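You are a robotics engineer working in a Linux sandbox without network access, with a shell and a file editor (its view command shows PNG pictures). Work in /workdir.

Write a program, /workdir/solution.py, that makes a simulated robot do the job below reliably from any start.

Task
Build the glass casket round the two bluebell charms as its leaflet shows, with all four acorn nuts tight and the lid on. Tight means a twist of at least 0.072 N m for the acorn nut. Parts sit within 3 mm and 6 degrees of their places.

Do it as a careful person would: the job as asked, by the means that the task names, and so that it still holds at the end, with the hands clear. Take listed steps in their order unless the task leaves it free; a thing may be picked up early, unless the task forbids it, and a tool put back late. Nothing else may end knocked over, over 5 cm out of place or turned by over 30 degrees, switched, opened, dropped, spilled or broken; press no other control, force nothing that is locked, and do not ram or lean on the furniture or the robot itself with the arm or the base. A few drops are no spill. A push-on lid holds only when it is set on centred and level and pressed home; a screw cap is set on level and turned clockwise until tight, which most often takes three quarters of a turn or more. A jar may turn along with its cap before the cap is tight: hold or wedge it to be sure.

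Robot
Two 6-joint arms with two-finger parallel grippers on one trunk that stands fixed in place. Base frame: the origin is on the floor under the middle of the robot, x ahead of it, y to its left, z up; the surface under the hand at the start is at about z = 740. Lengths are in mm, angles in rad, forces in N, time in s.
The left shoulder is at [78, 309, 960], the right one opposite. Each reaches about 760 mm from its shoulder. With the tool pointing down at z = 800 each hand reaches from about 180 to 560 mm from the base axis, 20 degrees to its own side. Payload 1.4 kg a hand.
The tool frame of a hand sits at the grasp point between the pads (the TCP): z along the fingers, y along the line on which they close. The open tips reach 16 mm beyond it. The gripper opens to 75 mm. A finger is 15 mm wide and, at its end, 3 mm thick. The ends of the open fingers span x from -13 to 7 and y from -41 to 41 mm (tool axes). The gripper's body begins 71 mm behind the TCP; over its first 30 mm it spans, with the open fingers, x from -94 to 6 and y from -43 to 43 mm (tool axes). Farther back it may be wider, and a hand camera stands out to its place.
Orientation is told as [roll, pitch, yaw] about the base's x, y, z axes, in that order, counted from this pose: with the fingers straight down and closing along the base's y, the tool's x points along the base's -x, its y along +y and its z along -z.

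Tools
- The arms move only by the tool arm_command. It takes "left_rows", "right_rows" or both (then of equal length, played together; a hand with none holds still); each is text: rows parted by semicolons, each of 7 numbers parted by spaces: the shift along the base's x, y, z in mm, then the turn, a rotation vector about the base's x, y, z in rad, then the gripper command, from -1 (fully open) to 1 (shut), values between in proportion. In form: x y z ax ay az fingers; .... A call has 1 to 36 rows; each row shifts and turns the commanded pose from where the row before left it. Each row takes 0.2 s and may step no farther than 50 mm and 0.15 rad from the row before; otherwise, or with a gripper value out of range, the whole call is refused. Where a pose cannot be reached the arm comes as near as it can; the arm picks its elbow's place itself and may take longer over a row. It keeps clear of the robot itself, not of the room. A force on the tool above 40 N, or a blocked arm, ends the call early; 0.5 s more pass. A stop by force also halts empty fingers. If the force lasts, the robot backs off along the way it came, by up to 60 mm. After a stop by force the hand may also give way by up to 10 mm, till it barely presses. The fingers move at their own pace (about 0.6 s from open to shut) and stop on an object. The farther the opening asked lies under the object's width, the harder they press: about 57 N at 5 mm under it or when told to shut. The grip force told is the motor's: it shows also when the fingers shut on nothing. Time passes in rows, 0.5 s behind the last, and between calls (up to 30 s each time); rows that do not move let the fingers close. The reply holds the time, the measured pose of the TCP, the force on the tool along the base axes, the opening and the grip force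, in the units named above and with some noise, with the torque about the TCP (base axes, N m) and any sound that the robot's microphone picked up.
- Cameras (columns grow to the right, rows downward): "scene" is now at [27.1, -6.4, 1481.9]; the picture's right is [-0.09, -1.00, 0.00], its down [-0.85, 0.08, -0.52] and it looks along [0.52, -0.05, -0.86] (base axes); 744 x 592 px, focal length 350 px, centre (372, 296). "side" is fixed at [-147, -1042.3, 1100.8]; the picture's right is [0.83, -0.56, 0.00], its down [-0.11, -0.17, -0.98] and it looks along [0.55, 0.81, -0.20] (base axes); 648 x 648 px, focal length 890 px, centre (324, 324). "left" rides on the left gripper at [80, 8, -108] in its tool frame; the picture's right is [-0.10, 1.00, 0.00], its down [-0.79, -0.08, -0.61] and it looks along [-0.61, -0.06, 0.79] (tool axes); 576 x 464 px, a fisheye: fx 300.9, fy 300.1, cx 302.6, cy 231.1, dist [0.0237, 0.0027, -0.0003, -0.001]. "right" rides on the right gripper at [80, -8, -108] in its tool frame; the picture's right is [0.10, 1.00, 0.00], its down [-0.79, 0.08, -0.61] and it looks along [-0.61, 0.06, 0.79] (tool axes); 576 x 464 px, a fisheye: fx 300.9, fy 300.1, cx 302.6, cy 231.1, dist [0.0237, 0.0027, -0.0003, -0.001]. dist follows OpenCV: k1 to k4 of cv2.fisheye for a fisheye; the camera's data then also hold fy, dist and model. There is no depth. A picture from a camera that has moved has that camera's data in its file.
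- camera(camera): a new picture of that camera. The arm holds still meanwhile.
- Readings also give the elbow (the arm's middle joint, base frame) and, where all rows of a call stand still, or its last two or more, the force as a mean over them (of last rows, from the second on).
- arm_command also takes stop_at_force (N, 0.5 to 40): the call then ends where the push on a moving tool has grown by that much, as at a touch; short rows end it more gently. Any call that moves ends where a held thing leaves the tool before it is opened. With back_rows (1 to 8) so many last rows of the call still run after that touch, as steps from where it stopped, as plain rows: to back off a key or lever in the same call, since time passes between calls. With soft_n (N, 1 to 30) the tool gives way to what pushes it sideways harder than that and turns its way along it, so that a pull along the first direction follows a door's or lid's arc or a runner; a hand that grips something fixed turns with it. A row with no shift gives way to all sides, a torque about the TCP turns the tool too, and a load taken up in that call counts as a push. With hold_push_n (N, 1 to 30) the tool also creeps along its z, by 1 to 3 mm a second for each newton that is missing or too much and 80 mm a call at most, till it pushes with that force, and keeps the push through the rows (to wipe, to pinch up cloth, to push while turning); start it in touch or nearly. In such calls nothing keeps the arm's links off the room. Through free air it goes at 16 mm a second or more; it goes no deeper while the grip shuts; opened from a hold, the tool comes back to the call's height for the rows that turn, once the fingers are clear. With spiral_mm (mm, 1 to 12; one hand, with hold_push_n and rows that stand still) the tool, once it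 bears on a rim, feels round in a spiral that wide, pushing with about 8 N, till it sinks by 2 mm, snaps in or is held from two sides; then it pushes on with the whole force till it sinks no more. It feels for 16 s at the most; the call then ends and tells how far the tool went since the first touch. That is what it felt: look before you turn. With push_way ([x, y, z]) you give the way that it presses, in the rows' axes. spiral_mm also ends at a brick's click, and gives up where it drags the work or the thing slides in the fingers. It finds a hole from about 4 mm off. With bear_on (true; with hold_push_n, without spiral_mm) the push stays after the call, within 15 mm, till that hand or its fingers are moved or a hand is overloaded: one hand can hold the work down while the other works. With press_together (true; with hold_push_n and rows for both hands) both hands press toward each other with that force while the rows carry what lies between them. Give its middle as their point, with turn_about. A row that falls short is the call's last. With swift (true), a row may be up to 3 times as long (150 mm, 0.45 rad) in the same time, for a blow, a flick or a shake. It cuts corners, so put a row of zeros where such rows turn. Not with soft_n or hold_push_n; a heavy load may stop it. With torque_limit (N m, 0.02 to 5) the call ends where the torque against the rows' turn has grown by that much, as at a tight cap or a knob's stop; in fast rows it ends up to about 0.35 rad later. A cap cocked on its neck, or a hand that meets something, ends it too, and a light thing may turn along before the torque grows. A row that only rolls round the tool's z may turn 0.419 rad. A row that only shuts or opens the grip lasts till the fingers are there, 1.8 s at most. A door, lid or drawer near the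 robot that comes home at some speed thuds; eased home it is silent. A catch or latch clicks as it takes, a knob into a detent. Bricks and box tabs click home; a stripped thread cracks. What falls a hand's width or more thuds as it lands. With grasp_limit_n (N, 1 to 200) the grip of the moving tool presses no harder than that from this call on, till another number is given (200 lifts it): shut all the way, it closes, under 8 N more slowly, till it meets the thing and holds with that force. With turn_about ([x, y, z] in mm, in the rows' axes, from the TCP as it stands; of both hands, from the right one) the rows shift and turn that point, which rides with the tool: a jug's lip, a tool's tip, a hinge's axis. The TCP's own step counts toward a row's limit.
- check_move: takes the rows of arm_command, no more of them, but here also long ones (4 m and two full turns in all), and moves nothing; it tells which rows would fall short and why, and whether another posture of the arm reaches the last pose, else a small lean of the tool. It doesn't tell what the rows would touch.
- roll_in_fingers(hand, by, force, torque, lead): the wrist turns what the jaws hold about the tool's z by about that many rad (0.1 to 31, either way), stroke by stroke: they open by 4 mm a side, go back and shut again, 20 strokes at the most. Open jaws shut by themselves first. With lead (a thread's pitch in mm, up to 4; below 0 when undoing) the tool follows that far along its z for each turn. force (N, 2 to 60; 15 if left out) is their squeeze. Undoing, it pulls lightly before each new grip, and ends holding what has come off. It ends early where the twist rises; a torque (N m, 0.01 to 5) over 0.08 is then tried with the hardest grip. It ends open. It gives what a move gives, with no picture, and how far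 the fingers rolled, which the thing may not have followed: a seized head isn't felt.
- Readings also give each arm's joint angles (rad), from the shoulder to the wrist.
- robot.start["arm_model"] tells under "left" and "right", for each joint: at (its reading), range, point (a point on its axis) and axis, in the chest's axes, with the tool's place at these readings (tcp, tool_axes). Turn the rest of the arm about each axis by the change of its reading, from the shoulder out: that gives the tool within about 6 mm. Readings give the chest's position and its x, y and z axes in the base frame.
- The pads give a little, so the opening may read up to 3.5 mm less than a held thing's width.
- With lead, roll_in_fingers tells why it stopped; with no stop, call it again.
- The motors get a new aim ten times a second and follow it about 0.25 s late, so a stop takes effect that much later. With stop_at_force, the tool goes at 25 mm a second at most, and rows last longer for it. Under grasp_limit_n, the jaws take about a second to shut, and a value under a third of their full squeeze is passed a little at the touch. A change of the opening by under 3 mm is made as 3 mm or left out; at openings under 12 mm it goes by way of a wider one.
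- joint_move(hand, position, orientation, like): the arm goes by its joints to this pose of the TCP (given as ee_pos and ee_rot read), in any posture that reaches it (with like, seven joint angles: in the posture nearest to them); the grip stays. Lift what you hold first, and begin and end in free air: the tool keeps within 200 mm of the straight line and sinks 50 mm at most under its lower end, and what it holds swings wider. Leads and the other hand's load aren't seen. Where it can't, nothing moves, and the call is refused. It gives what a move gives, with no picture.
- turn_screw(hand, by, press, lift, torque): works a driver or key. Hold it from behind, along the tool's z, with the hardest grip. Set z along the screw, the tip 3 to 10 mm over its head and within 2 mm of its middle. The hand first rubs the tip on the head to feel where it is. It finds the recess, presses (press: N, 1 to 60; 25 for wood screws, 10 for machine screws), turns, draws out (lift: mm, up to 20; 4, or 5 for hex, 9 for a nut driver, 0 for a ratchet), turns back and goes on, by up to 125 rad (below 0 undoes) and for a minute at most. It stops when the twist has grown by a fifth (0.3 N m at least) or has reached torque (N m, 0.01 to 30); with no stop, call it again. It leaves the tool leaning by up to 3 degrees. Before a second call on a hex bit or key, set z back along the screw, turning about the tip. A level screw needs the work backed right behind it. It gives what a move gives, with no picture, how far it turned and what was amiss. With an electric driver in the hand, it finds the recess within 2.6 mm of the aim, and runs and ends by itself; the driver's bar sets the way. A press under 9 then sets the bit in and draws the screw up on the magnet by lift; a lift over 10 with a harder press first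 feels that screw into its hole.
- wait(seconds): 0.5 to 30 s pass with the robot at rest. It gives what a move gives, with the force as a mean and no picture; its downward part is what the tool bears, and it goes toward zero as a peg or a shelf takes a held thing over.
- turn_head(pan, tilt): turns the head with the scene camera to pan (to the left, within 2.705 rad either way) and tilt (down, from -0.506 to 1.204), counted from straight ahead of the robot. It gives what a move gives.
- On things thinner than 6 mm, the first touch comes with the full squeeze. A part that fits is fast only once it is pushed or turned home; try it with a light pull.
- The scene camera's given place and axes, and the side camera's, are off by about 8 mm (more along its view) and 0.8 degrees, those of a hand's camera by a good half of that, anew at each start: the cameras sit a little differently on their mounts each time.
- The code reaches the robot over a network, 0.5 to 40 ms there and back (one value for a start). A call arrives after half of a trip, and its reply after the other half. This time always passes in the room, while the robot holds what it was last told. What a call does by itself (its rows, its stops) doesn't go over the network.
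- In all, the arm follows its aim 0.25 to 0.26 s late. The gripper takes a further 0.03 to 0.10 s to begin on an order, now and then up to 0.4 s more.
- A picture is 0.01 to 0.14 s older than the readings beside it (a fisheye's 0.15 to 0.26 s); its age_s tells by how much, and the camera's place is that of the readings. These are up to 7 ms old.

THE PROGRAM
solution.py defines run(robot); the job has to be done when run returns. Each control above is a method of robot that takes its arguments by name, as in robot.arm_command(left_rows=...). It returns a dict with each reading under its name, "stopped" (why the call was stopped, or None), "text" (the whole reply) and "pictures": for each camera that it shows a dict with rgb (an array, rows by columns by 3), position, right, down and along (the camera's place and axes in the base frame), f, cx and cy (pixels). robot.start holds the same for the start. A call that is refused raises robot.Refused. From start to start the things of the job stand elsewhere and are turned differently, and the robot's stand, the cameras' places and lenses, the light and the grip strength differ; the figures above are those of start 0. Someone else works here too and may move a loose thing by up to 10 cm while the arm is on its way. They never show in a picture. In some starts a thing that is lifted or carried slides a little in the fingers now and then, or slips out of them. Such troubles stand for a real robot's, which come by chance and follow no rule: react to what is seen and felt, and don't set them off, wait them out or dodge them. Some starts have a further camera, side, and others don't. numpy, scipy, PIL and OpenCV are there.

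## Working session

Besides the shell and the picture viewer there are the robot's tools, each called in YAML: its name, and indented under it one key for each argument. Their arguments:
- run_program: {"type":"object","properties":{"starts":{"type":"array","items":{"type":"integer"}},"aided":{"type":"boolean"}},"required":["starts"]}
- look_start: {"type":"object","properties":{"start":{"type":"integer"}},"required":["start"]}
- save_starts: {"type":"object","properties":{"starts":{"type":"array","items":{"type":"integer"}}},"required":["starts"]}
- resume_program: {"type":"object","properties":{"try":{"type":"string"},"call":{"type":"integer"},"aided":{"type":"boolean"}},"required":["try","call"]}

Start 0 reads:
time: 0.0
left_ee_pos: [280.6, 435.7, 964.6]
left_ee_rot: [0.019, 0.002, 0.003]
left_force: [0.7, -1.1, -0.2]
left_wrist_torque: [-0.02, 0.01, -0.04]
left_finger_gap: 75.0
left_grip_force: 0.1
left_joint angles: [-0.464, 0.091, 0.0, 1.791, 1.251, 1.588, -0.461]
left_elbow: [99.2, 320.0, 1223.2]
right_ee_pos: [321.9, -228.6, 1030.7]
right_ee_rot: [0.007, -0.005, -0.002]
right_force: [0.2, 0.6, -0.5]
right_wrist_torque: [0.02, 0.02, -0.02]
right_finger_gap: 75.0
right_grip_force: 0.0
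right_joint angles: [0.227, 0.173, 0.0, 1.435, 1.527, 1.566, 0.229]
right_elbow: [123.9, -285.0, 1219.8]
chest position: [-0.1, 0.0, 959.9]
chest axes: [[1.0, 0.0, 0.0], [0.0, 1.0, 0.0], [0.0, 0.0, 1.0]]
head pan, tilt: [-0.087, 1.028]
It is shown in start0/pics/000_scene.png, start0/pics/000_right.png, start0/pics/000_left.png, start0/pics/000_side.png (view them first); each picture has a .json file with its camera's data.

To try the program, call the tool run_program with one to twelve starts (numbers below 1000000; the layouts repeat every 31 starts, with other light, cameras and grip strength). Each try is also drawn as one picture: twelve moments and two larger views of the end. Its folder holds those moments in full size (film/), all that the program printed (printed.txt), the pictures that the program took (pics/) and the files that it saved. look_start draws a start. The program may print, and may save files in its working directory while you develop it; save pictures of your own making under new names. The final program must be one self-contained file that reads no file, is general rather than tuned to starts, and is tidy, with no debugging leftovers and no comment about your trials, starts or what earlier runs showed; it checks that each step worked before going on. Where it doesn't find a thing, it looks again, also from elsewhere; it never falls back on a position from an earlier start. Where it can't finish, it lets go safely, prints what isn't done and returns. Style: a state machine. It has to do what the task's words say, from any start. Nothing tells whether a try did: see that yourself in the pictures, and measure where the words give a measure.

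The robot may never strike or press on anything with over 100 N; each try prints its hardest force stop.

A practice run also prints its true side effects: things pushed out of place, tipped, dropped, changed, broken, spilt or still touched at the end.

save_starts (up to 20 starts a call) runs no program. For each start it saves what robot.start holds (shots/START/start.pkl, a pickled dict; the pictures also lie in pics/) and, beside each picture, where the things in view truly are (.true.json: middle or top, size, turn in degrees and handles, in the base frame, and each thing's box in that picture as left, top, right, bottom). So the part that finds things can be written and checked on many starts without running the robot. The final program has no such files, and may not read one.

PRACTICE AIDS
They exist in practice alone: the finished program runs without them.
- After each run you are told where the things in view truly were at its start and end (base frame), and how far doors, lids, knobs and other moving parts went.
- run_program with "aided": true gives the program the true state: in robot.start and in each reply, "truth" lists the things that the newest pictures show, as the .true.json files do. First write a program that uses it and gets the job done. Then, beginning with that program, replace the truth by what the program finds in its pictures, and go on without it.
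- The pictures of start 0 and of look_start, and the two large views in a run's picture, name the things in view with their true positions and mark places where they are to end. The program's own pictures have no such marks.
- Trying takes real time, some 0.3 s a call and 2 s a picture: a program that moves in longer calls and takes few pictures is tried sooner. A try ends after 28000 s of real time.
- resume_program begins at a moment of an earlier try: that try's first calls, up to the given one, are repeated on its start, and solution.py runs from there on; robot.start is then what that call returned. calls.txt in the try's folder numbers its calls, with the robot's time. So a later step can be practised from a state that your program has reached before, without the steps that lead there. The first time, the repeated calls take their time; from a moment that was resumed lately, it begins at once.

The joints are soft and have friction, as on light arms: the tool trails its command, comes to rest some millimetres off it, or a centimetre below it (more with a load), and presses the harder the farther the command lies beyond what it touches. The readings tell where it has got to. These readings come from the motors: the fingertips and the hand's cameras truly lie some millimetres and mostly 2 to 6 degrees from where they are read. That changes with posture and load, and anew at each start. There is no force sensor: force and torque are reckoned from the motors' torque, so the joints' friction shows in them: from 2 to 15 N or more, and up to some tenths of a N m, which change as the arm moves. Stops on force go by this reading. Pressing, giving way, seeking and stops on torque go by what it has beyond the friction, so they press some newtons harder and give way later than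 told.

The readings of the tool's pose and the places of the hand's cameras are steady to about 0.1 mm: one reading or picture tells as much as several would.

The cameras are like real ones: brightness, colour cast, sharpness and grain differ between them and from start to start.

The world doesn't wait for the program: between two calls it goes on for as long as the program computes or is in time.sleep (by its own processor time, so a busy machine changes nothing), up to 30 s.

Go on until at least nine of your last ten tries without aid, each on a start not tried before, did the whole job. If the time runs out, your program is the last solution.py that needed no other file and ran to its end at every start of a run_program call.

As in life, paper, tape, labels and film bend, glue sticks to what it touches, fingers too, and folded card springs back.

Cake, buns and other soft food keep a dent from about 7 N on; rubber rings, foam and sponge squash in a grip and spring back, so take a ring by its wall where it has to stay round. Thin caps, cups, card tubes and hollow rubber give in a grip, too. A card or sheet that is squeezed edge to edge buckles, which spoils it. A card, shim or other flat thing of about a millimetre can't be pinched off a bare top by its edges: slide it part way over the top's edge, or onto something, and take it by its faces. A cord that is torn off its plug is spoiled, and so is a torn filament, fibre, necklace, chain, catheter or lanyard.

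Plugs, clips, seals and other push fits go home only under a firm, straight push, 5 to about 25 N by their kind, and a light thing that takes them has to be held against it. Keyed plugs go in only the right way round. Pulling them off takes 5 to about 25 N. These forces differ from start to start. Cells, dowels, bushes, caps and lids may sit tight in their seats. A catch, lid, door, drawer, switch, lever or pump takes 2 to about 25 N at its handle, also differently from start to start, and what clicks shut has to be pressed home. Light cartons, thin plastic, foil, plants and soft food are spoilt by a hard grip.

```bash
cd /workdir; ls -laR . | head -60; for f in start0/pics/*.json; do echo $f; cat $f; echo; done; nproc; free -g; python3 -c "import cv2, scipy, numpy; print(cv2.__version__, scipy.__version__, numpy.__version__)"
```

```text
.:
total 16
drwxr-xr-x  4 agent agent 4096 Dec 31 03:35 .
drwxr-xr-x 22 root  root  4096 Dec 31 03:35 ..
drwxr-xr-x  2 agent agent 4096 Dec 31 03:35 pics
drwxr-xr-x  3 agent agent 4096 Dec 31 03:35 start0

./pics:
total 8
drwxr-xr-x 2 agent agent 4096 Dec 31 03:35 .
drwxr-xr-x 4 agent agent 4096 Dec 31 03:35 ..

./start0:
total 12
drwxr-xr-x 3 agent agent 4096 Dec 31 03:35 .
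drwxr-xr-x 4 agent agent 4096 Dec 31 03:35 ..
drwxr-xr-x 2 agent agent 4096 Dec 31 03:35 pics

./start0/pics:
total 1920
drwxr-xr-x 2 agent agent   4096 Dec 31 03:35 .
drwxr-xr-x 3 agent agent   4096 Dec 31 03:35 ..
-rw-r--r-- 1 agent agent    272 Jan  1  1970 000_left.json
-rw-r--r-- 1 agent agent 368470 Jan  1  1970 000_left.png
-rw-r--r-- 1 agent agent    272 Jan  1  1970 000_right.json
-rw-r--r-- 1 agent agent 383105 Jan  1  1970 000_right.png
-rw-r--r-- 1 agent agent    194 Jan  1  1970 000_scene.json
-rw-r--r-- 1 agent agent 608385 Jan  1  1970 000_scene.png
-rw-r--r-- 1 agent agent    199 Jan  1  1970 000_side.json
-rw-r--r-- 1 agent agent 574638 Jan  1  1970 000_side.png
start0/pics/000_left.json
{"position": [201.2, 441.2, 1073.0], "right": [0.093, 0.9955, 0.0195], "down": [0.7884, -0.0856, 0.6092], "along": [0.6081, -0.0413, -0.7928], "f": 300.9, "cx": 302.6, "cy": 231.1, "fy": 300.1, "dist": [0.0237, 0.0027, -0.0003, -0.001], "model": "fisheye", "age_s": 0.243}
start0/pics/000_right.json
{"position": [241.5, -236.2, 1137.5], "right": [-0.0969, 0.9952, 0.0082], "down": [0.7833, 0.0712, 0.6176], "along": [0.614, 0.0663, -0.7865], "f": 300.9, "cx": 302.6, "cy": 231.1, "fy": 300.1, "dist": [0.0237, 0.0027, -0.0003, -0.001], "model": "fisheye", "age_s": 0.197}
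start0/pics/000_scene.json
{"position": [27.1, -6.4, 1481.9], "right": [-0.088, -0.9961, 0.0], "down": [-0.8526, 0.0753, -0.5172], "along": [0.5152, -0.0455, -0.8559], "f": 350.1, "cx": 372.0, "cy": 296.0, "age_s": 0.036}
start0/pics/000_side.json
{"position": [-147.0, -1042.3, 1100.8], "right": [0.8301, -0.5576, 0.0], "down": [-0.1118, -0.1664, -0.9797], "along": [0.5462, 0.8133, -0.2005], "f": 890.2, "cx": 324.0, "cy": 324.0, "age_s": 0.029}
2
               total        used        free      shared  buff/cache   available
Mem:               3           0           3           0           0           3
Swap:              0           0           0
4.12.0 1.16.1 2.3.5
```

View /workdir/start0/pics/000_scene.png

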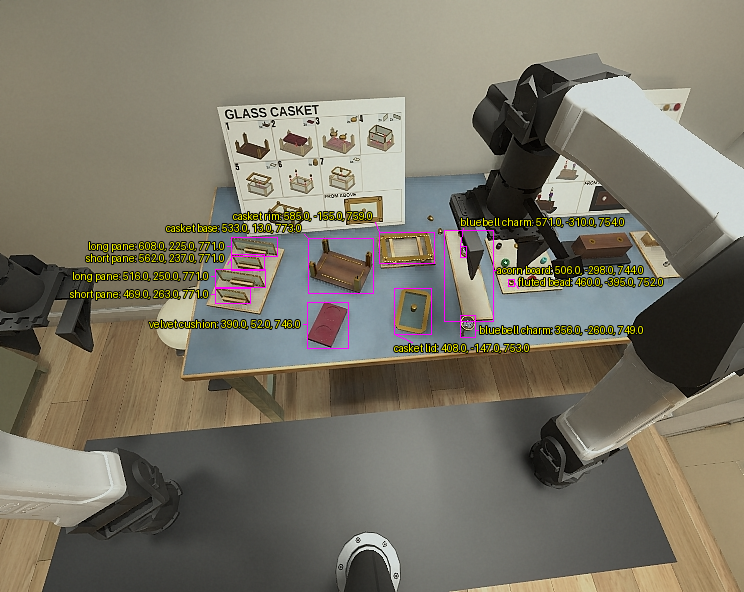

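View /workdir/start0/pics/000_right.png

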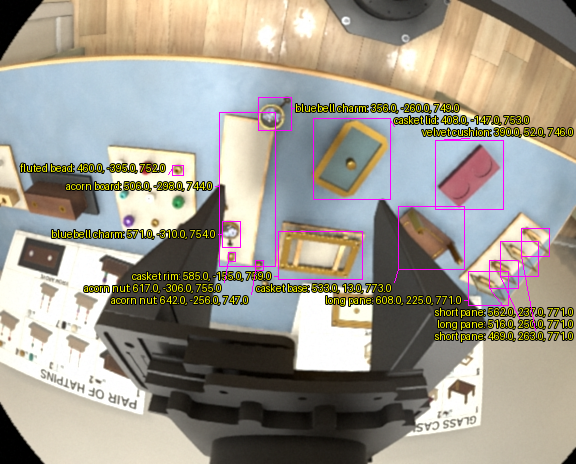

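View /workdir/start0/pics/000_left.png

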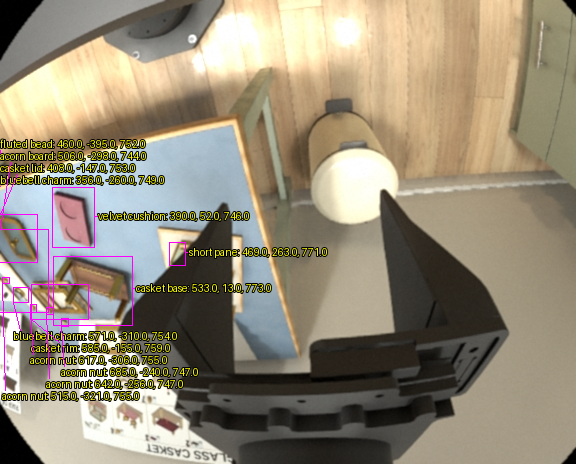

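View /workdir/start0/pics/000_side.png

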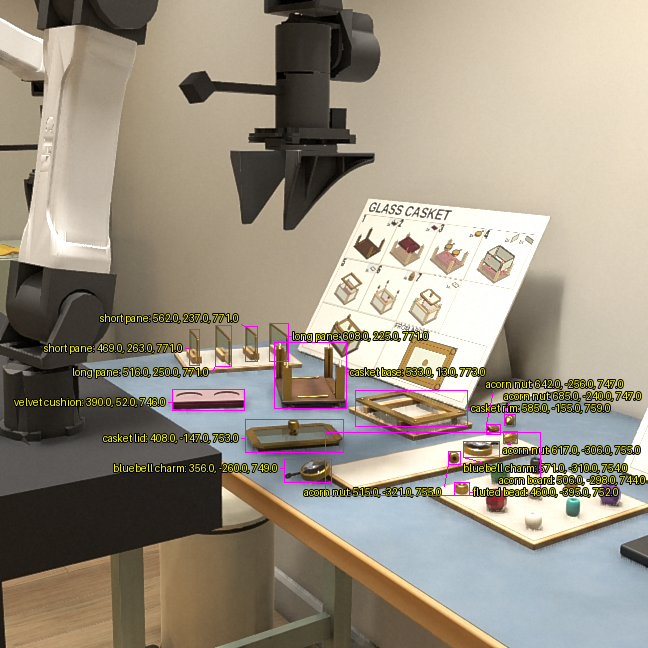

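save_starts:
  starts: [0,1,2,3,4,5,6,7,8,9,10,11,12,13,14,15,16,17,18,19]

```text
shots/0: start.pkl, pics/000_scene.true.json, pics/000_right.true.json, pics/000_left.true.json, pics/000_side.true.json
shots/1: start.pkl, pics/000_scene.true.json, pics/000_right.true.json, pics/000_left.true.json, pics/000_side.true.json
shots/2: start.pkl, pics/000_scene.true.json, pics/000_right.true.json, pics/000_left.true.json, pics/000_side.true.json
shots/3: start.pkl, pics/000_scene.true.json, pics/000_right.true.json, pics/000_left.true.json, pics/000_side.true.json
shots/4: start.pkl, pics/000_scene.true.json, pics/000_right.true.json, pics/000_left.true.json, pics/000_side.true.json
shots/5: start.pkl, pics/000_scene.true.json, pics/000_right.true.json, pics/000_left.true.json, pics/000_side.true.json
shots/6: start.pkl, pics/000_scene.true.json, pics/000_right.true.json, pics/000_left.true.json, pics/000_side.true.json
shots/7: start.pkl, pics/000_scene.true.json, pics/000_right.true.json, pics/000_left.true.json, pics/000_side.true.json
shots/8: start.pkl, pics/000_scene.true.json, pics/000_right.true.json, pics/000_left.true.json, pics/000_side.true.json
shots/9: start.pkl, pics/000_scene.true.json, pics/000_right.true.json, pics/000_left.true.json, pics/000_side.true.json
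shots/10: start.pkl, pics/000_scene.true.json, pics/000_right.true.json, pics/000_left.true.json, pics/000_side.true.json
shots/11: start.pkl, pics/000_scene.true.json, pics/000_right.true.json, pics/000_left.true.json, pics/000_side.true.json
shots/12: start.pkl, pics/000_scene.true.json, pics/000_right.true.json, pics/000_left.true.json, pics/000_side.true.json
shots/13: start.pkl, pics/000_scene.true.json, pics/000_right.true.json, pics/000_left.true.json, pics/000_side.true.json
shots/14: start.pkl, pics/000_scene.true.json, pics/000_right.true.json, pics/000_left.true.json, pics/000_side.true.json
shots/15: start.pkl, pics/000_scene.true.json, pics/000_right.true.json, pics/000_left.true.json, pics/000_side.true.json
shots/16: start.pkl, pics/000_scene.true.json, pics/000_right.true.json, pics/000_left.true.json, pics/000_side.true.json
shots/17: start.pkl, pics/000_scene.true.json, pics/000_right.true.json, pics/000_left.true.json, pics/000_side.true.json
shots/18: start.pkl, pics/000_scene.true.json, pics/000_right.true.json, pics/000_left.true.json, pics/000_side.true.json
shots/19: start.pkl, pics/000_scene.true.json, pics/000_right.true.json, pics/000_left.true.json, pics/000_side.true.json
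```

```bash
cd /workdir; ls -R shots | head -40; python3 -c "
import json
print(json.dumps(json.load(open('shots/0/pics/000_scene.true.json')),indent=0)[:6000])" 
```

```text
shots:
0
1
10
11
12
13
14
15
16
17
18
19
2
3
4
5
6
7
8
9

shots/0:
pics
start.pkl

shots/0/pics:
000_left.json
000_left.png
000_left.true.json
000_right.json
000_right.png
000_right.true.json
000_scene.json
000_scene.png
000_scene.true.json
000_side.json
000_side.png
000_side.true.json

{
"time_s": 0.0,
"things": [
{
"name": "casket base",
"centre": [
533.0,
13.0,
773.0
],
"size": [
130.0,
90.0,
67.0
],
"yaw": -116.0,
"tilt": 0,
"foot_top_z": [
740.0,
807.0
],
"box": [
308,
238,
373,
293
]
},
{
"name": "velvet cushion",
"centre": [
390.0,
52.0,
746.0
],
"size": [
98.0,
58.0,
12.0
],
"yaw": 155.0,
"tilt": 0,
"foot_top_z": [
740.0,
752.0
],
"box": [
307,
302,
348,
348
]
},
{
"name": "bluebell charm",
"centre": [
571.0,
-310.0,
754.0
],
"size": [
34.0,
52.0,
12.0
],
"yaw": -86.0,
"tilt": 0,
"foot_top_z": [
748.0,
760.0
],
"box": [
460,
246,
466,
257
]
},
{
"name": "bluebell charm",
"centre": [
356.0,
-260.0,
749.0
],
"size": [
34.0,
52.0,
12.0
],
"yaw": 58.0,
"tilt": 19,
"foot_top_z": [
733.0,
764.0
],
"box": [
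460,
315,
475,
337
]
},
{
"name": "long pane",
"centre": [
608.0,
225.0,
771.0
],
"size": [
108.0,
3.0,
46.0
],
"yaw": -105.0,
"tilt": 0,
"foot_top_z": [
748.0,
793.0
],
"box": [
231,
237,
277,
256
]
},
{
"name": "short pane",
"centre": [
562.0,
237.0,
771.0
],
"size": [
68.0,
3.0,
46.0
],
"yaw": -105.0,
"tilt": 0,
"foot_top_z": [
748.0,
793.0
],
"box": [
231,
254,
264,
270
]
},
{
"name": "long pane",
"centre": [
516.0,
250.0,
771.0
],
"size": [
108.0,
3.0,
46.0
],
"yaw": -105.0,
"tilt": 0,
"foot_top_z": [
748.0,
793.0
],
"box": [
215,
269,
265,
287
]
},
{
"name": "short pane",
"centre": [
469.0,
263.0,
771.0
],
"size": [
68.0,
3.0,
46.0
],
"yaw": -105.0,
"tilt": 0,
"foot_top_z": [
748.0,
793.0
],
"box": [
215,
288,
250,
303
]
},
{
"name": "casket rim",
"centre": [
585.0,
-155.0,
759.0
],
"size": [
128.0,
88.0,
4.0
],
"yaw": -90.0,
"tilt": 0,
"foot_top_z": [
757.0,
761.0
],
"box": [
379,
232,
434,
263
]
},
{
"name": "casket lid",
"centre": [
408.0,
-147.0,
753.0
],
"size": [
112.0,
72.0,
26.0
],
"yaw": -18.0,
"tilt": 0,
"foot_top_z": [
740.0,
766.0
],
"box": [
394,
288,
431,
334
]
},
{
"name": "acorn nut",
"centre": [
617.0,
-306.0,
755.0
],
"size": [
13.0,
13.0,
18.0
],
"yaw": 154.0,
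"tilt": 90,
"foot_top_z": [
748.0,
761.0
]
},
{
"name": "acorn nut",
"centre": [
685.0,
-240.0,
747.0
],
"size": [
13.0,
13.0,
18.0
],
"yaw": -150.0,
"tilt": 90,
"foot_top_z": [
740.0,
753.0
]
},
{
"name": "acorn nut",
"centre": [
642.0,
-256.0,
747.0
],
"size": [
13.0,
13.0,
18.0
],
"yaw": -6.0,
"tilt": 90,
"foot_top_z": [
740.0,
753.0
]
},
{
"name": "acorn nut",
"centre": [
515.0,
-321.0,
755.0
],
"size": [
13.0,
13.0,
18.0
],
"yaw": 73.0,
"tilt": 90,
"foot_top_z": [
748.0,
761.0
]
},
{
"name": "acorn board",
"centre": [
506.0,
-298.0,
744.0
],
"size": [
70.0,
270.0,
8.0
],
"yaw": -92.0,
"tilt": 0,
"foot_top_z": [
740.0,
748.0
],
"box": [
444,
230,
493,
321
]
},
{
"name": "fluted bead",
"centre": [
460.0,
-395.0,
752.0
],
"size": [
15.0,
15.0,
9.0
],
"yaw": 0.0,
"tilt": 0,
"foot_top_z": [
748.0,
757.0
],
"box": [
508,
279,
514,
286
]
}
]
}
```

save_starts:
  starts: [20,21,22,23,24,25,26,27,28,29,30]

```text
shots/20: start.pkl, pics/000_scene.true.json, pics/000_right.true.json, pics/000_left.true.json, pics/000_side.true.json
shots/21: start.pkl, pics/000_scene.true.json, pics/000_right.true.json, pics/000_left.true.json, pics/000_side.true.json
shots/22: start.pkl, pics/000_scene.true.json, pics/000_right.true.json, pics/000_left.true.json, pics/000_side.true.json
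shots/23: start.pkl, pics/000_scene.true.json, pics/000_right.true.json, pics/000_left.true.json, pics/000_side.true.json
shots/24: start.pkl, pics/000_scene.true.json, pics/000_right.true.json, pics/000_left.true.json, pics/000_side.true.json
shots/25: start.pkl, pics/000_scene.true.json, pics/000_right.true.json, pics/000_left.true.json, pics/000_side.true.json
shots/26: start.pkl, pics/000_scene.true.json, pics/000_right.true.json, pics/000_left.true.json, pics/000_side.true.json
shots/27: start.pkl, pics/000_scene.true.json, pics/000_right.true.json, pics/000_left.true.json, pics/000_side.true.json
shots/28: start.pkl, pics/000_scene.true.json, pics/000_right.true.json, pics/000_left.true.json, pics/000_side.true.json
shots/29: start.pkl, pics/000_scene.true.json, pics/000_right.true.json, pics/000_left.true.json, pics/000_side.true.json
shots/30: start.pkl, pics/000_scene.true.json, pics/000_right.true.json, pics/000_left.true.json, pics/000_side.true.json
```

```bash
cd /workdir; cat > show.py <<'E'
import json,glob,sys,pickle,numpy as np
for s in range(31):
    seen={}
    for f in sorted(glob.glob(f'shots/{s}/pics/*.true.json')):
        for t in json.load(open(f))['things']:
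            seen[(t['name'],tuple(t['centre']))]=t
    if s in map(int,sys.argv[1:]):
      print('start',s)
      for k,t in sorted(seen.items()):
        print('  ',t['name'],t['centre'],t['size'],t['yaw'],t['tilt'],t['foot_top_z'],{k:v for k,v in t.items() if k not in('name','centre','size','yaw','tilt','foot_top_z','box')})
E
python3 show.py 1 2 3; python3 -c "
import pickle
d=pickle.load(open('shots/1/start.pkl','rb'))
for k,v in d.items():
    if k!='pictures': print(k,v)
print({k:list(v.keys()) for k,v in d['pictures'].items()})
"
```

```text
start 1
   acorn nut [344.0, -1.0, 747.0] [13.0, 13.0, 18.0] 157.0 90 [740.0, 753.0] {}
   acorn nut [368.0, 93.0, 747.0] [13.0, 13.0, 18.0] -3.0 90 [740.0, 753.0] {}
   acorn nut [373.0, -114.0, 747.0] [13.0, 13.0, 18.0] -128.0 90 [740.0, 753.0] {}
   acorn nut [548.0, -251.0, 746.0] [13.0, 13.0, 18.0] -130.0 90 [737.0, 755.0] {}
   bluebell charm [355.0, -48.0, 746.0] [34.0, 52.0, 12.0] 84.0 0 [740.0, 752.0] {}
   bluebell charm [773.0, -202.0, 752.0] [34.0, 52.0, 12.0] 159.0 19 [739.0, 765.0] {}
   casket base [561.0, 133.0, 773.0] [130.0, 90.0, 67.0] 59.0 0 [740.0, 807.0] {}
   casket lid [449.0, -59.0, 753.0] [112.0, 72.0, 26.0] -92.0 0 [740.0, 766.0] {}
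   casket rim [569.0, -56.0, 759.0] [128.0, 88.0, 4.0] -96.0 0 [757.0, 761.0] {}
   fluted bead [460.0, -295.0, 752.0] [15.0, 15.0, 9.0] 0.0 0 [748.0, 757.0] {}
   long pane [517.0, 338.0, 771.0] [108.0, 3.0, 46.0] -77.0 0 [748.0, 793.0] {}
   long pane [611.0, 360.0, 771.0] [108.0, 3.0, 46.0] -77.0 0 [748.0, 793.0] {}
   rim board [569.0, -56.0, 748.0] [140.0, 100.0, 17.0] -96.0 0 [740.0, 757.0] {}
   short pane [470.0, 327.0, 771.0] [68.0, 3.0, 46.0] -77.0 0 [748.0, 793.0] {}
   short pane [564.0, 349.0, 771.0] [68.0, 3.0, 46.0] -77.0 0 [748.0, 793.0] {}
   velvet cushion [403.0, 164.0, 746.0] [98.0, 58.0, 12.0] 27.0 0 [740.0, 752.0] {}
start 2
   acorn board [460.0, -245.0, 744.0] [70.0, 270.0, 8.0] -90.0 0 [740.0, 748.0] {}
   acorn nut [280.0, -231.0, 747.0] [13.0, 13.0, 18.0] 2.0 90 [740.0, 753.0] {}
   acorn nut [312.0, -151.0, 747.0] [13.0, 13.0, 18.0] -139.0 90 [740.0, 753.0] {}
   acorn nut [362.0, 44.0, 747.0] [13.0, 13.0, 18.0] 177.0 90 [740.0, 753.0] {}
   acorn nut [387.0, 3.0, 747.0] [13.0, 13.0, 18.0] -66.0 90 [740.0, 753.0] {}
   bluebell charm [312.0, -345.0, 746.0] [34.0, 52.0, 12.0] 17.0 0 [740.0, 752.0] {}
   bluebell charm [694.0, -154.0, 746.0] [34.0, 52.0, 12.0] 85.0 0 [740.0, 752.0] {}
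   casket base [510.0, 88.0, 773.0] [130.0, 90.0, 67.0] -86.0 0 [740.0, 807.0] {}
   casket lid [391.0, -118.0, 753.0] [112.0, 72.0, 26.0] -102.0 0 [740.0, 766.0] {}
   casket rim [532.0, -113.0, 759.0] [128.0, 88.0, 4.0] -94.0 0 [757.0, 761.0] {}
   fluted bead [410.0, -345.0, 752.0] [15.0, 15.0, 9.0] 0.0 0 [748.0, 757.0] {}
   long pane [381.0, 252.0, 771.0] [108.0, 3.0, 46.0] -98.0 0 [748.0, 793.0] {}
   long pane [476.0, 239.0, 771.0] [108.0, 3.0, 46.0] -98.0 0 [748.0, 793.0] {}
   short pane [333.0, 259.0, 771.0] [68.0, 3.0, 46.0] -98.0 0 [748.0, 793.0] {}
   short pane [428.0, 246.0, 771.0] [68.0, 3.0, 46.0] -98.0 0 [748.0, 793.0] {}
   velvet cushion [332.0, 110.0, 746.0] [98.0, 58.0, 12.0] -12.0 0 [740.0, 752.0] {}
start 3
   acorn board [514.0, -260.0, 744.0] [70.0, 270.0, 8.0] -92.0 0 [740.0, 748.0] {}
   acorn nut [353.0, -335.0, 747.0] [13.0, 13.0, 18.0] 147.0 90 [740.0, 753.0] {}
   acorn nut [422.0, -248.0, 754.0] [13.0, 13.0, 18.0] 59.0 90 [745.0, 763.0] {}
   acorn nut [492.0, -306.0, 746.0] [13.0, 13.0, 18.0] -142.0 90 [737.0, 755.0] {}
   acorn nut [530.0, -209.0, 749.0] [13.0, 13.0, 18.0] 82.0 0 [740.0, 758.0] {}
   bluebell charm [660.0, -382.0, 746.0] [34.0, 52.0, 12.0] 86.0 0 [740.0, 752.0] {}
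   bluebell charm [715.0, -251.0, 746.0] [34.0, 52.0, 12.0] 82.0 0 [740.0, 752.0] {}
   casket base [569.0, 60.0, 773.0] [130.0, 90.0, 67.0] 93.0 0 [740.0, 807.0] {}
   casket lid [398.0, -65.0, 753.0] [112.0, 72.0, 26.0] 165.0 0 [740.0, 766.0] {}
   casket rim [586.0, -115.0, 759.0] [128.0, 88.0, 4.0] -81.0 0 [757.0, 761.0] {}
   fluted bead [460.0, -395.0, 752.0] [15.0, 15.0, 9.0] 0.0 0 [748.0, 757.0] {}
   long pane [414.0, 241.0, 771.0] [108.0, 3.0, 46.0] -100.0 0 [748.0, 793.0] {}
   long pane [509.0, 225.0, 771.0] [108.0, 3.0, 46.0] -100.0 0 [748.0, 793.0] {}
   short pane [367.0, 249.0, 771.0] [68.0, 3.0, 46.0] -100.0 0 [748.0, 793.0] {}
   short pane [462.0, 233.0, 771.0] [68.0, 3.0, 46.0] -100.0 0 [748.0, 793.0] {}
   velvet cushion [460.0, 72.0, 746.0] [98.0, 58.0, 12.0] 80.0 0 [740.0, 752.0] {}
stopped None
text time: 0.0
left_ee_pos: [239.2, 492.0, 965.4]
left_ee_rot: [0.011, 0.0, 0.002]
left_force: [0.3, 0.4, 1.0]
left_wrist_torque: [-0.01, 0.0, 0.0]
left_finger_gap: 74.9
left_grip_force: 0.0
left_joint angles: [-0.705, 0.082, 0.0, 1.799, 1.255, 1.58, -0.703]
left_elbow: [92.0, 326.9, 1222.9]
right_ee_pos: [322.1, -83.2, 967.4]
right_ee_rot: [0.016, 0.002, 0.002]
right_force: [-0.5, -1.1, 0.0]
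right_wrist_torque: [0.02, 0.0, 0.01]
right_finger_gap: 74.9
right_grip_force: 0.0
right_joint angles: [0.611, 0.394, 0.0, 1.403, 1.339, 1.557, 0.609]
right_elbow: [159.2, -229.9, 1203.9]
chest position: [-0.1, -0.0, 960.0]
chest axes: [[1.0, 0.0, 0.0], [0.0, 1.0, 0.0], [0.0, 0.0, 1.0]]
head pan, tilt: [0.035, 0.911]
time 0.0
left_ee_pos [239.2, 492.0, 965.4]
left_ee_rot [0.011, 0.0, 0.002]
left_force [0.3, 0.4, 1.0]
left_wrist_torque [-0.01, 0.0, 0.0]
left_finger_gap 74.9
left_grip_force 0.0
left_joint angles [-0.705, 0.082, 0.0, 1.799, 1.255, 1.58, -0.703]
left_elbow [92.0, 326.9, 1222.9]
right_ee_pos [322.1, -83.2, 967.4]
right_ee_rot [0.016, 0.002, 0.002]
right_force [-0.5, -1.1, 0.0]
right_wrist_torque [0.02, 0.0, 0.01]
right_finger_gap 74.9
right_grip_force 0.0
right_joint angles [0.611, 0.394, 0.0, 1.403, 1.339, 1.557, 0.609]
right_elbow [159.2, -229.9, 1203.9]
chest position [-0.1, -0.0, 960.0]
chest axes [[1.0, 0.0, 0.0], [0.0, 1.0, 0.0], [0.0, 0.0, 1.0]]
head pan, tilt [0.035, 0.911]
arm_model {'left': {'at': [-0.70564, 0.08151, 0.0, 1.79891, 1.25507, 1.579, -0.70337], 'range': [[-2.58309, 3.01942], [-1.53589, 2.05949], [0.0, 0.0], [0.03491, 3.05433], [-1.53589, 1.53589], [0.03491, 3.10669], [-2.05949, 2.05949]], 'point': [[60.0, 300.0, -40.9], [75.2, 313.0, 0.0], [75.2, 313.0, 0.0], [91.6, 326.9, 263.1], [283.1, 490.1, 245.6], [313.5, 516.0, 171.9], [283.4, 490.7, 136.3]], 'axis': [[0.0, 0.0, -1.0], [-0.6485, 0.7612, 0.0], [0.0, 0.0, 0.0], [-0.6485, 0.7612, 0.0], [-0.6485, 0.7612, 0.0], [0.7612, 0.6485, 0.0061], [0.0007, -0.0103, 0.9999]], 'slides': [False, False, False, False, False, False, False], 'tcp': [239.3, 492.0, 5.4], 'tool_axes': [[-1.0, -0.0023, 0.0007], [-0.0023, 0.9999, 0.0103], [-0.0007, 0.0103, -0.9999]]}, 'right': {'at': [0.61017, 0.39357, 0.0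, 1.40272, 1.33867, 1.55701, 0.60895], 'range': [[-2.58309, 3.01942], [-1.53589, 2.05949], [0.0, 0.0], [0.03491, 3.05433], [-1.53589, 1.53589], [0.03491, 3.10669], [-2.05949, 2.05949]], 'point': [[60.0, -300.0, -40.9], [76.4, -288.5, 0.0], [76.4, -288.5, 0.0], [159.3, -230.5, 243.8], [366.0, -86.0, 247.5], [398.8, -63.1, 173.8], [366.4, -85.2, 138.2]], 'axis': [[0.0, 0.0, 1.0], [-0.5731, 0.8195, 0.0], [0.0, 0.0, 0.0], [-0.5731, 0.8195, 0.0], [-0.5731, 0.8195, 0.0], [-0.8195, -0.573, -0.0067], [-0.0025, 0.0151, -0.9999]], 'slides': [False, False, False, False, False, False, False], 'tcp': [322.1, -83.2, 7.3], 'tool_axes': [[-1.0, -0.0014, 0.0024], [-0.0013, 0.9999, 0.0151], [-0.0025, 0.0151, -0.9999]]}}
{'scene': ['position', 'right', 'down', 'along', 'f', 'cx', 'cy', 'age_s', 'rgb'], 'right': ['position', 'right', 'down', 'along', 'f', 'cx', 'cy', 'fy', 'dist', 'model', 'age_s', 'rgb'], 'left': ['position', 'right', 'down', 'along', 'f', 'cx', 'cy', 'fy', 'dist', 'model', 'age_s', 'rgb'], 'side': ['position', 'right', 'down', 'along', 'f', 'cx', 'cy', 'age_s', 'rgb']}
```

```bash
cd /workdir; cat > lst.py <<'E'
import json,glob,sys,pickle,numpy as np
for s in range(31):
    seen={}
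    for f in sorted(glob.glob(f'shots/{s}/pics/*.true.json')):
        for t in json.load(open(f))['things']:
            seen[(t['name'],tuple(t['centre']))]=t
    out=[]
    for k,t in sorted(seen.items()):
        n={'acorn nut':'N','bluebell charm':'C','casket base':'B','casket lid':'L','casket rim':'R','long pane':'LP','short pane':'SP','velvet cushion':'V','acorn board':'AB','fluted bead':None,'rim board':None}.get(t['name'],t['name'])
        if n is None: continue
        c=t['centre']
        if n in('N','C'): out.append(f"{n}({c[0]:.0f},{c[1]:.0f},{c[2]:.0f} t{t['tilt']})")
        elif n in ('LP','SP'): out.append(f"{n}({c[0]:.0f},{c[1]:.0f})")
        else: out.append(f"{n}({c[0]:.0f},{c[1]:.0f} y{t['yaw']:.0f})")
    print(s,' '.join(out))
E
python3 lst.py
```

```text
0 AB(506,-298 y-92) N(515,-321,755 t90) N(617,-306,755 t90) N(642,-256,747 t90) N(685,-240,747 t90) C(356,-260,749 t19) C(571,-310,754 t0) B(533,13 y-116) L(408,-147 y-18) R(585,-155 y-90) LP(516,250) LP(608,225) SP(469,263) SP(562,237) V(390,52 y155)
1 N(344,-1,747 t90) N(368,93,747 t90) N(373,-114,747 t90) N(548,-251,746 t90) C(355,-48,746 t0) C(773,-202,752 t19) B(561,133 y59) L(449,-59 y-92) R(569,-56 y-96) LP(517,338) LP(611,360) SP(470,327) SP(564,349) V(403,164 y27)
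2 AB(460,-245 y-90) N(280,-231,747 t90) N(312,-151,747 t90) N(362,44,747 t90) N(387,3,747 t90) C(312,-345,746 t0) C(694,-154,746 t0) B(510,88 y-86) L(391,-118 y-102) R(532,-113 y-94) LP(381,252) LP(476,239) SP(333,259) SP(428,246) V(332,110 y-12)
3 AB(514,-260 y-92) N(353,-335,747 t90) N(422,-248,754 t90) N(492,-306,746 t90) N(530,-209,749 t0) C(660,-382,746 t0) C(715,-251,746 t0) B(569,60 y93) L(398,-65 y165) R(586,-115 y-81) LP(414,241) LP(509,225) SP(367,249) SP(462,233) V(460,72 y80)
4 AB(598,-316 y-89) N(383,-331,747 t90) N(476,-39,747 t90) N(492,13,747 t90) N(784,-171,747 t90) C(539,-181,746 t0) C(572,-293,754 t0) B(598,63 y75) L(429,-169 y113) R(637,-138 y-93) LP(488,243) LP(584,233) SP(440,248) SP(536,238) V(402,65 y-5)
5 AB(258,-343 y-137) N(305,-47,747 t90) N(349,1,747 t90) N(402,-449,747 t90) N(517,-472,747 t90) C(192,-229,754 t0) C(301,-411,754 t0) B(518,-110 y74) L(326,-156 y-132) R(390,-267 y-133) LP(611,99) LP(694,50) SP(570,123) SP(653,74) V(429,38 y167)
6 N(347,96,747 t90) N(408,-176,755 t90) N(417,88,747 t90) N(726,-98,747 t90) C(359,-230,746 t0) C(481,-31,746 t0) B(554,144 y-174) L(367,2 y-29) R(590,8 y-90) faceted bead(460,-295 y0) glass pearl(460,-345 y0) LP(463,387) LP(554,419) SP(418,371) SP(509,403) V(392,207 y50)
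7 N(344,114,747 t90) N(493,-28,747 t90) N(537,-104,755 t90) N(606,106,747 t90) C(372,-183,753 t23) C(683,-122,746 t0) B(556,195 y-2) L(402,-10 y-163) R(585,-5 y-90) faceted bead(460,-295 y0) glass pearl(460,-345 y0) LP(475,407) LP(566,377) SP(429,422) SP(520,392) V(380,198 y-60)
8 AB(510,-295 y-90) N(344,-255,747 t90) N(345,-317,747 t90) N(617,-33,747 t90) N(707,-235,747 t90) C(350,-378,746 t0) C(640,-301,754 t0) B(528,63 y-81) L(459,-144 y77) R(585,-155 y-90) LP(429,236) LP(524,243) SP(381,232) SP(476,239) V(405,63 y11)
9 N(327,-19,747 t90) N(372,-161,747 t90) N(531,-282,755 t90) N(680,-196,747 t90) C(343,-212,746 t0) C(385,-291,754 t0) B(558,67 y80) L(409,-49 y-99) R(575,-120 y-93) glass pearl(460,-445 y0) LP(427,268) LP(522,276) pane board(451,270 y-85) SP(379,264) SP(475,272) V(424,95 y-136)
10 AB(505,-259 y-87) N(320,-201,747 t90) N(417,-255,755 t90) N(449,-151,747 t90) N(759,-273,747 t90) C(389,-338,746 t0) C(763,-210,746 t0) B(540,98 y154) L(451,-50 y-94) R(577,-115 y-85) LP(472,302) LP(561,268) pane board(494,294 y-111) SP(427,320) SP(517,285) V(354,-28 y97)
11 AB(514,-356 y-95) N(341,-247,747 t90) N(370,-178,747 t90) N(693,-265,747 t90) N(704,-219,747 t90) C(343,-83,746 t0) C(572,-337,754 t0) B(547,-21 y-103) L(460,-220 y-79) R(574,-191 y-91) LP(507,165) LP(599,194) SP(461,150) SP(553,179) V(400,11 y-30)
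12 AB(510,-195 y-90) N(343,-325,747 t90) N(346,72,747 t90) N(452,-102,747 t90) N(499,-112,747 t90) C(325,-215,746 t0) C(754,-188,746 t0) B(535,160 y-141) L(428,-35 y1) R(593,-22 y-86) LP(515,351) LP(610,367) SP(468,344) SP(563,359) V(371,222 y11)
13 AB(564,-282 y-90) N(389,-248,747 t90) N(443,-228,749 t0) N(526,-303,755 t90) N(619,-316,755 t90) C(442,-317,754 t0) C(447,-189,746 t0) B(639,39 y-91) L(423,-80 y128) R(602,-145 y-76) LP(516,259) LP(610,239) SP(469,269) SP(563,249) V(515,82 y-53)
14 N(334,-237,747 t90) N(505,-77,747 t90) N(506,-161,747 t90) N(541,-250,754 t90) C(354,-67,746 t0) C(429,-229,754 t28) B(550,83 y80) L(440,-105 y-90) R(589,-80 y-89) faceted bead(460,-395 y0) glass pearl(460,-445 y0) LP(420,273) LP(502,321) SP(378,248) SP(461,297) V(382,40 y90)
15 AB(510,-295 y-90) N(334,-270,747 t90) N(343,-16,747 t90) N(438,-89,747 t90) N(750,-249,747 t90) C(340,-389,746 t0) C(467,-141,746 t0) B(526,35 y49) L(353,-133 y118) R(575,-161 y-95) LP(494,228) LP(585,260) pane board(517,236 y-71) SP(449,212) SP(540,244) V(341,202 y115)
16 AB(510,-245 y-90) N(333,-222,747 t90) N(384,-166,747 t90) N(484,-154,747 t90) N(753,-327,747 t90) C(383,-329,746 t0) C(588,-226,754 t0) B(548,65 y-81) L(399,-58 y-25) R(585,-105 y-90) LP(471,262) LP(566,270) pane board(495,264 y-85) SP(423,258) SP(518,266) V(363,63 y22)
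17 AB(499,-309 y-86) N(360,-435,747 t90) N(400,-394,747 t90) N(445,-298,755 t90) N(450,-210,747 t90) C(644,-300,750 t20) C(699,-164,746 t0) B(525,17 y-80) L(415,-123 y179) R(567,-164 y-90) LP(485,225) LP(572,185) SP(441,245) SP(528,205) V(351,33 y123)
18 N(413,5,747 t90) N(501,-255,755 t90) N(531,-278,755 t90) C(316,-429,746 t0) C(376,-192,746 t0) B(515,72 y84) L(392,-105 y-180) R(532,-138 y-79) faceted bead(410,-445 y0) glass pearl(410,-495 y0) LP(455,245) LP(547,271) SP(408,232) SP(501,258) V(338,69 y167)
19 AB(459,-210 y-87) N(302,-115,747 t90) N(362,-173,746 t90) N(435,197,747 t90) N(557,-157,746 t90) C(361,-111,746 t0) C(726,-136,746 t0) B(520,120 y-86) L(340,-19 y-10) R(527,-47 y-86) LP(415,356) LP(511,344) SP(368,362) SP(463,350) V(347,135 y55)
20 AB(560,-195 y-90) N(473,27,747 t90) N(511,61,747 t90) N(520,11,747 t90) N(746,-143,747 t90) C(380,-203,746 t0) C(395,25,746 t0) B(571,157 y153) L(481,-78 y92) R(615,-24 y-95) LP(540,337) LP(636,327) SP(492,342) SP(588,332) V(405,183 y-153)
21 N(306,122,747 t90) N(345,78,747 t90) N(498,-202,755 t90) N(531,-228,755 t90) C(375,-169,754 t0) C(599,-164,746 t0) B(469,159 y-65) L(399,-57 y-93) R(534,-37 y-91) glass pearl(410,-395 y0) LP(439,361) LP(534,374) pane board(463,364 y-82) SP(392,354) SP(487,368) V(303,257 y-98)
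22 AB(331,-253 y-141) N(285,-73,747 t90) N(518,-450,747 t90) N(519,-384,747 t90) N(545,-103,747 t90) C(339,-229,754 t0) C(640,-61,746 t0) B(506,47 y134) L(409,-92 y-108) R(481,-205 y-135) LP(653,196) LP(680,103) SP(640,242) SP(666,150) V(343,18 y38)
23 AB(494,-246 y-98) N(288,-148,747 t90) N(318,-239,747 t90) N(404,-20,747 t90) N(448,0,747 t90) C(328,4,746 t0) C(607,-264,754 t0) B(527,94 y102) L(420,-119 y93) R(535,-105 y-90) LP(410,314) LP(505,305) pane board(433,311 y-95) SP(362,318) SP(457,309) V(397,102 y82)
24 N(327,-51,747 t90) N(387,-325,747 t90) N(496,54,747 t90) N(606,-291,746 t90) C(351,-119,746 t0) C(607,-238,754 t0) B(584,105 y-81) L(438,-99 y-90) R(557,-114 y-98) LP(464,278) LP(555,309) SP(418,263) SP(509,294) V(373,43 y-100)
25 AB(537,-286 y-91) N(344,-216,747 t90) N(424,-26,747 t90) N(543,-283,754 t90) N(550,-334,746 t90) C(364,-424,746 t0) C(767,-330,746 t0) B(533,13 y179) L(413,-120 y7) R(560,-158 y-90) LP(528,243) LP(624,245) SP(480,241) SP(576,244) V(398,104 y70)
26 N(335,48,747 t90) N(387,-259,755 t90) N(521,-263,755 t90) N(764,-185,747 t90) C(337,-283,746 t0) C(786,-254,746 t0) B(523,79 y30) L(397,-108 y127) R(580,-117 y-91) faceted bead(460,-395 y0) glass pearl(460,-445 y0) LP(522,276) LP(618,280) SP(474,274) SP(570,278) V(378,226 y119)
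27 AB(510,-245 y-90) N(333,-175,747 t90) N(380,-172,747 t90) N(509,-119,747 t90) N(600,-215,755 t90) C(448,-131,746 t0) C(728,-297,746 t0) B(554,47 y-2) L(395,-14 y47) R(588,-99 y-85) LP(520,209) LP(616,206) SP(472,211) SP(568,208) V(394,164 y-86)
28 N(340,-226,747 t90) N(464,-48,747 t90) N(493,-109,747 t90) N(708,-339,747 t90) C(351,-369,746 t0) C(665,-249,748 t5) B(579,60 y-77) L(372,-79 y0) R(585,-105 y-90) faceted bead(460,-395 y0) glass pearl(460,-445 y0) LP(451,261) LP(536,307) SP(409,238) SP(493,284) V(435,79 y-79)
29 N(306,29,747 t90) N(320,73,747 t90) N(351,31,747 t90) N(585,-194,755 t90) C(305,-247,746 t0) C(758,-160,746 t0) B(528,109 y1) L(355,-68 y-90) R(521,-51 y-79) faceted bead(410,-345 y0) glass pearl(410,-395 y0) LP(445,362) LP(540,374) SP(398,356) SP(493,368) V(381,189 y-98)
30 AB(410,-145 y-90) N(233,-76,747 t90) N(285,-133,755 t90) N(378,150,747 t90) N(447,-197,749 t0) C(296,-59,746 t0) C(707,-116,746 t0) B(422,235 y-172) L(286,54 y52) R(484,0 y-111) LP(354,400) LP(447,377) pane board(377,394 y-104) SP(307,412) SP(400,388) V(298,224 y-102)
```

```bash
cd /workdir; python3 -c "
import cv2,numpy as np
ims=[cv2.imread(f'shots/{s}/pics/000_scene.png') for s in [1,2,3,4,5,6]]
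print([i.shape for i in ims])
cv2.imwrite('pics/m.png',np.vstack([np.hstack(ims[:2]),np.hstack(ims[2:4]),np.hstack(ims[4:])]))
"
```

```text
[(592, 744, 3), (592, 744, 3), (592, 744, 3), (592, 744, 3), (592, 744, 3), (592, 744, 3)]
```

View /workdir/pics/m.png

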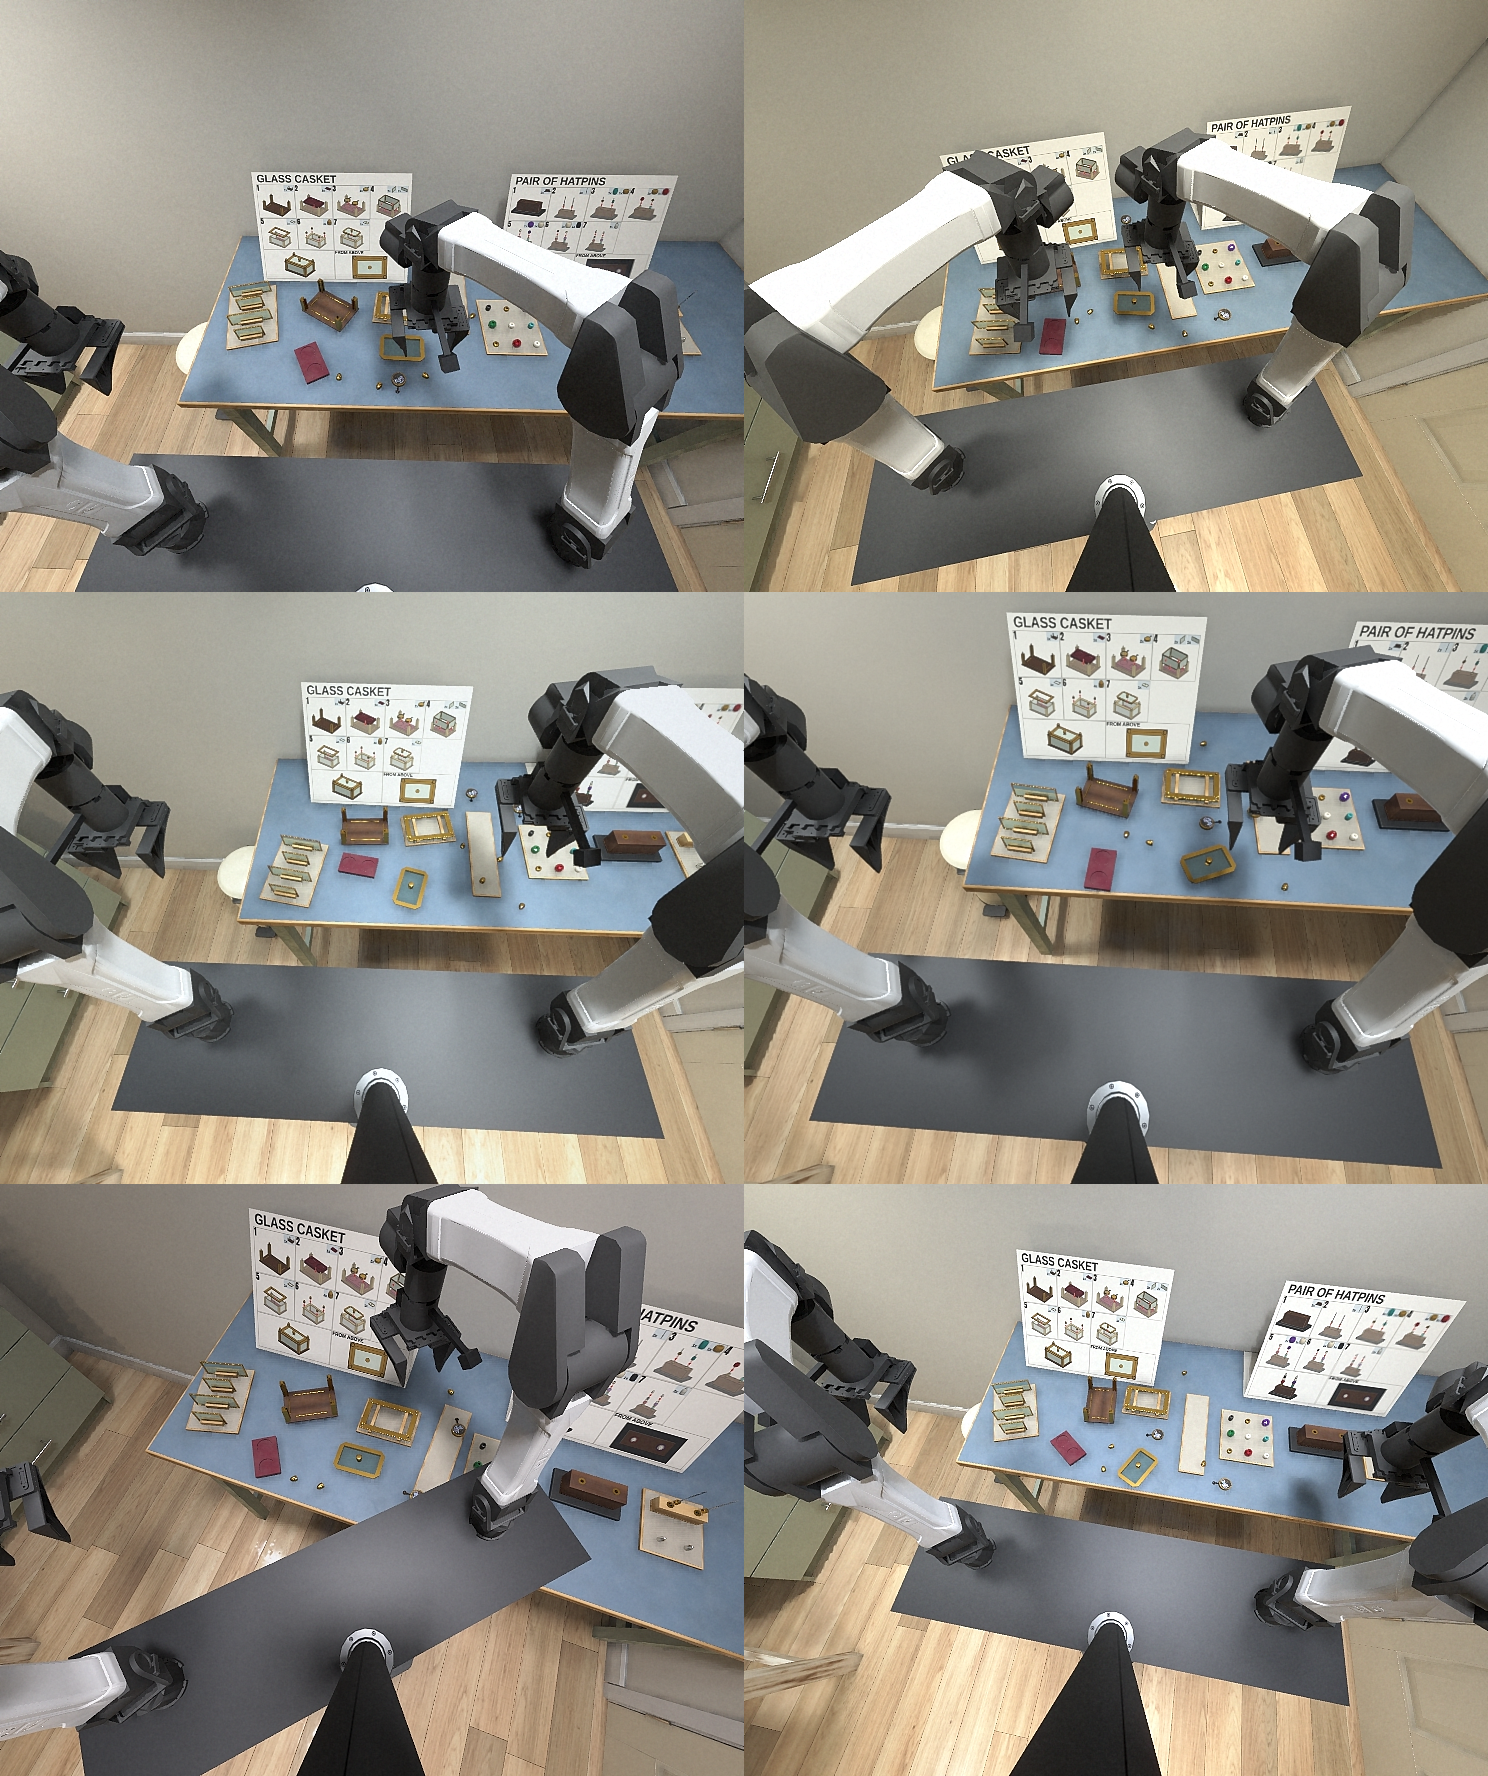

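```bash
cd /workdir; python3 -c "
import cv2,numpy as np,os
L=[s for s in range(31) if os.path.exists(f'shots/{s}/pics/000_side.png')]
print(L)
ims=[cv2.imread(f'shots/{s}/pics/000_side.png') for s in [1,2,3,4,5,6]]
cv2.imwrite('pics/m.png',np.vstack([np.hstack(ims[:3]),np.hstack(ims[3:])]))
"
```

```text
[0, 1, 2, 3, 4, 5, 6, 7, 8, 9, 10, 11, 12, 13, 14, 15, 16, 17, 18, 19, 20, 21, 22, 23, 24, 25, 26, 27, 28, 29, 30]
```

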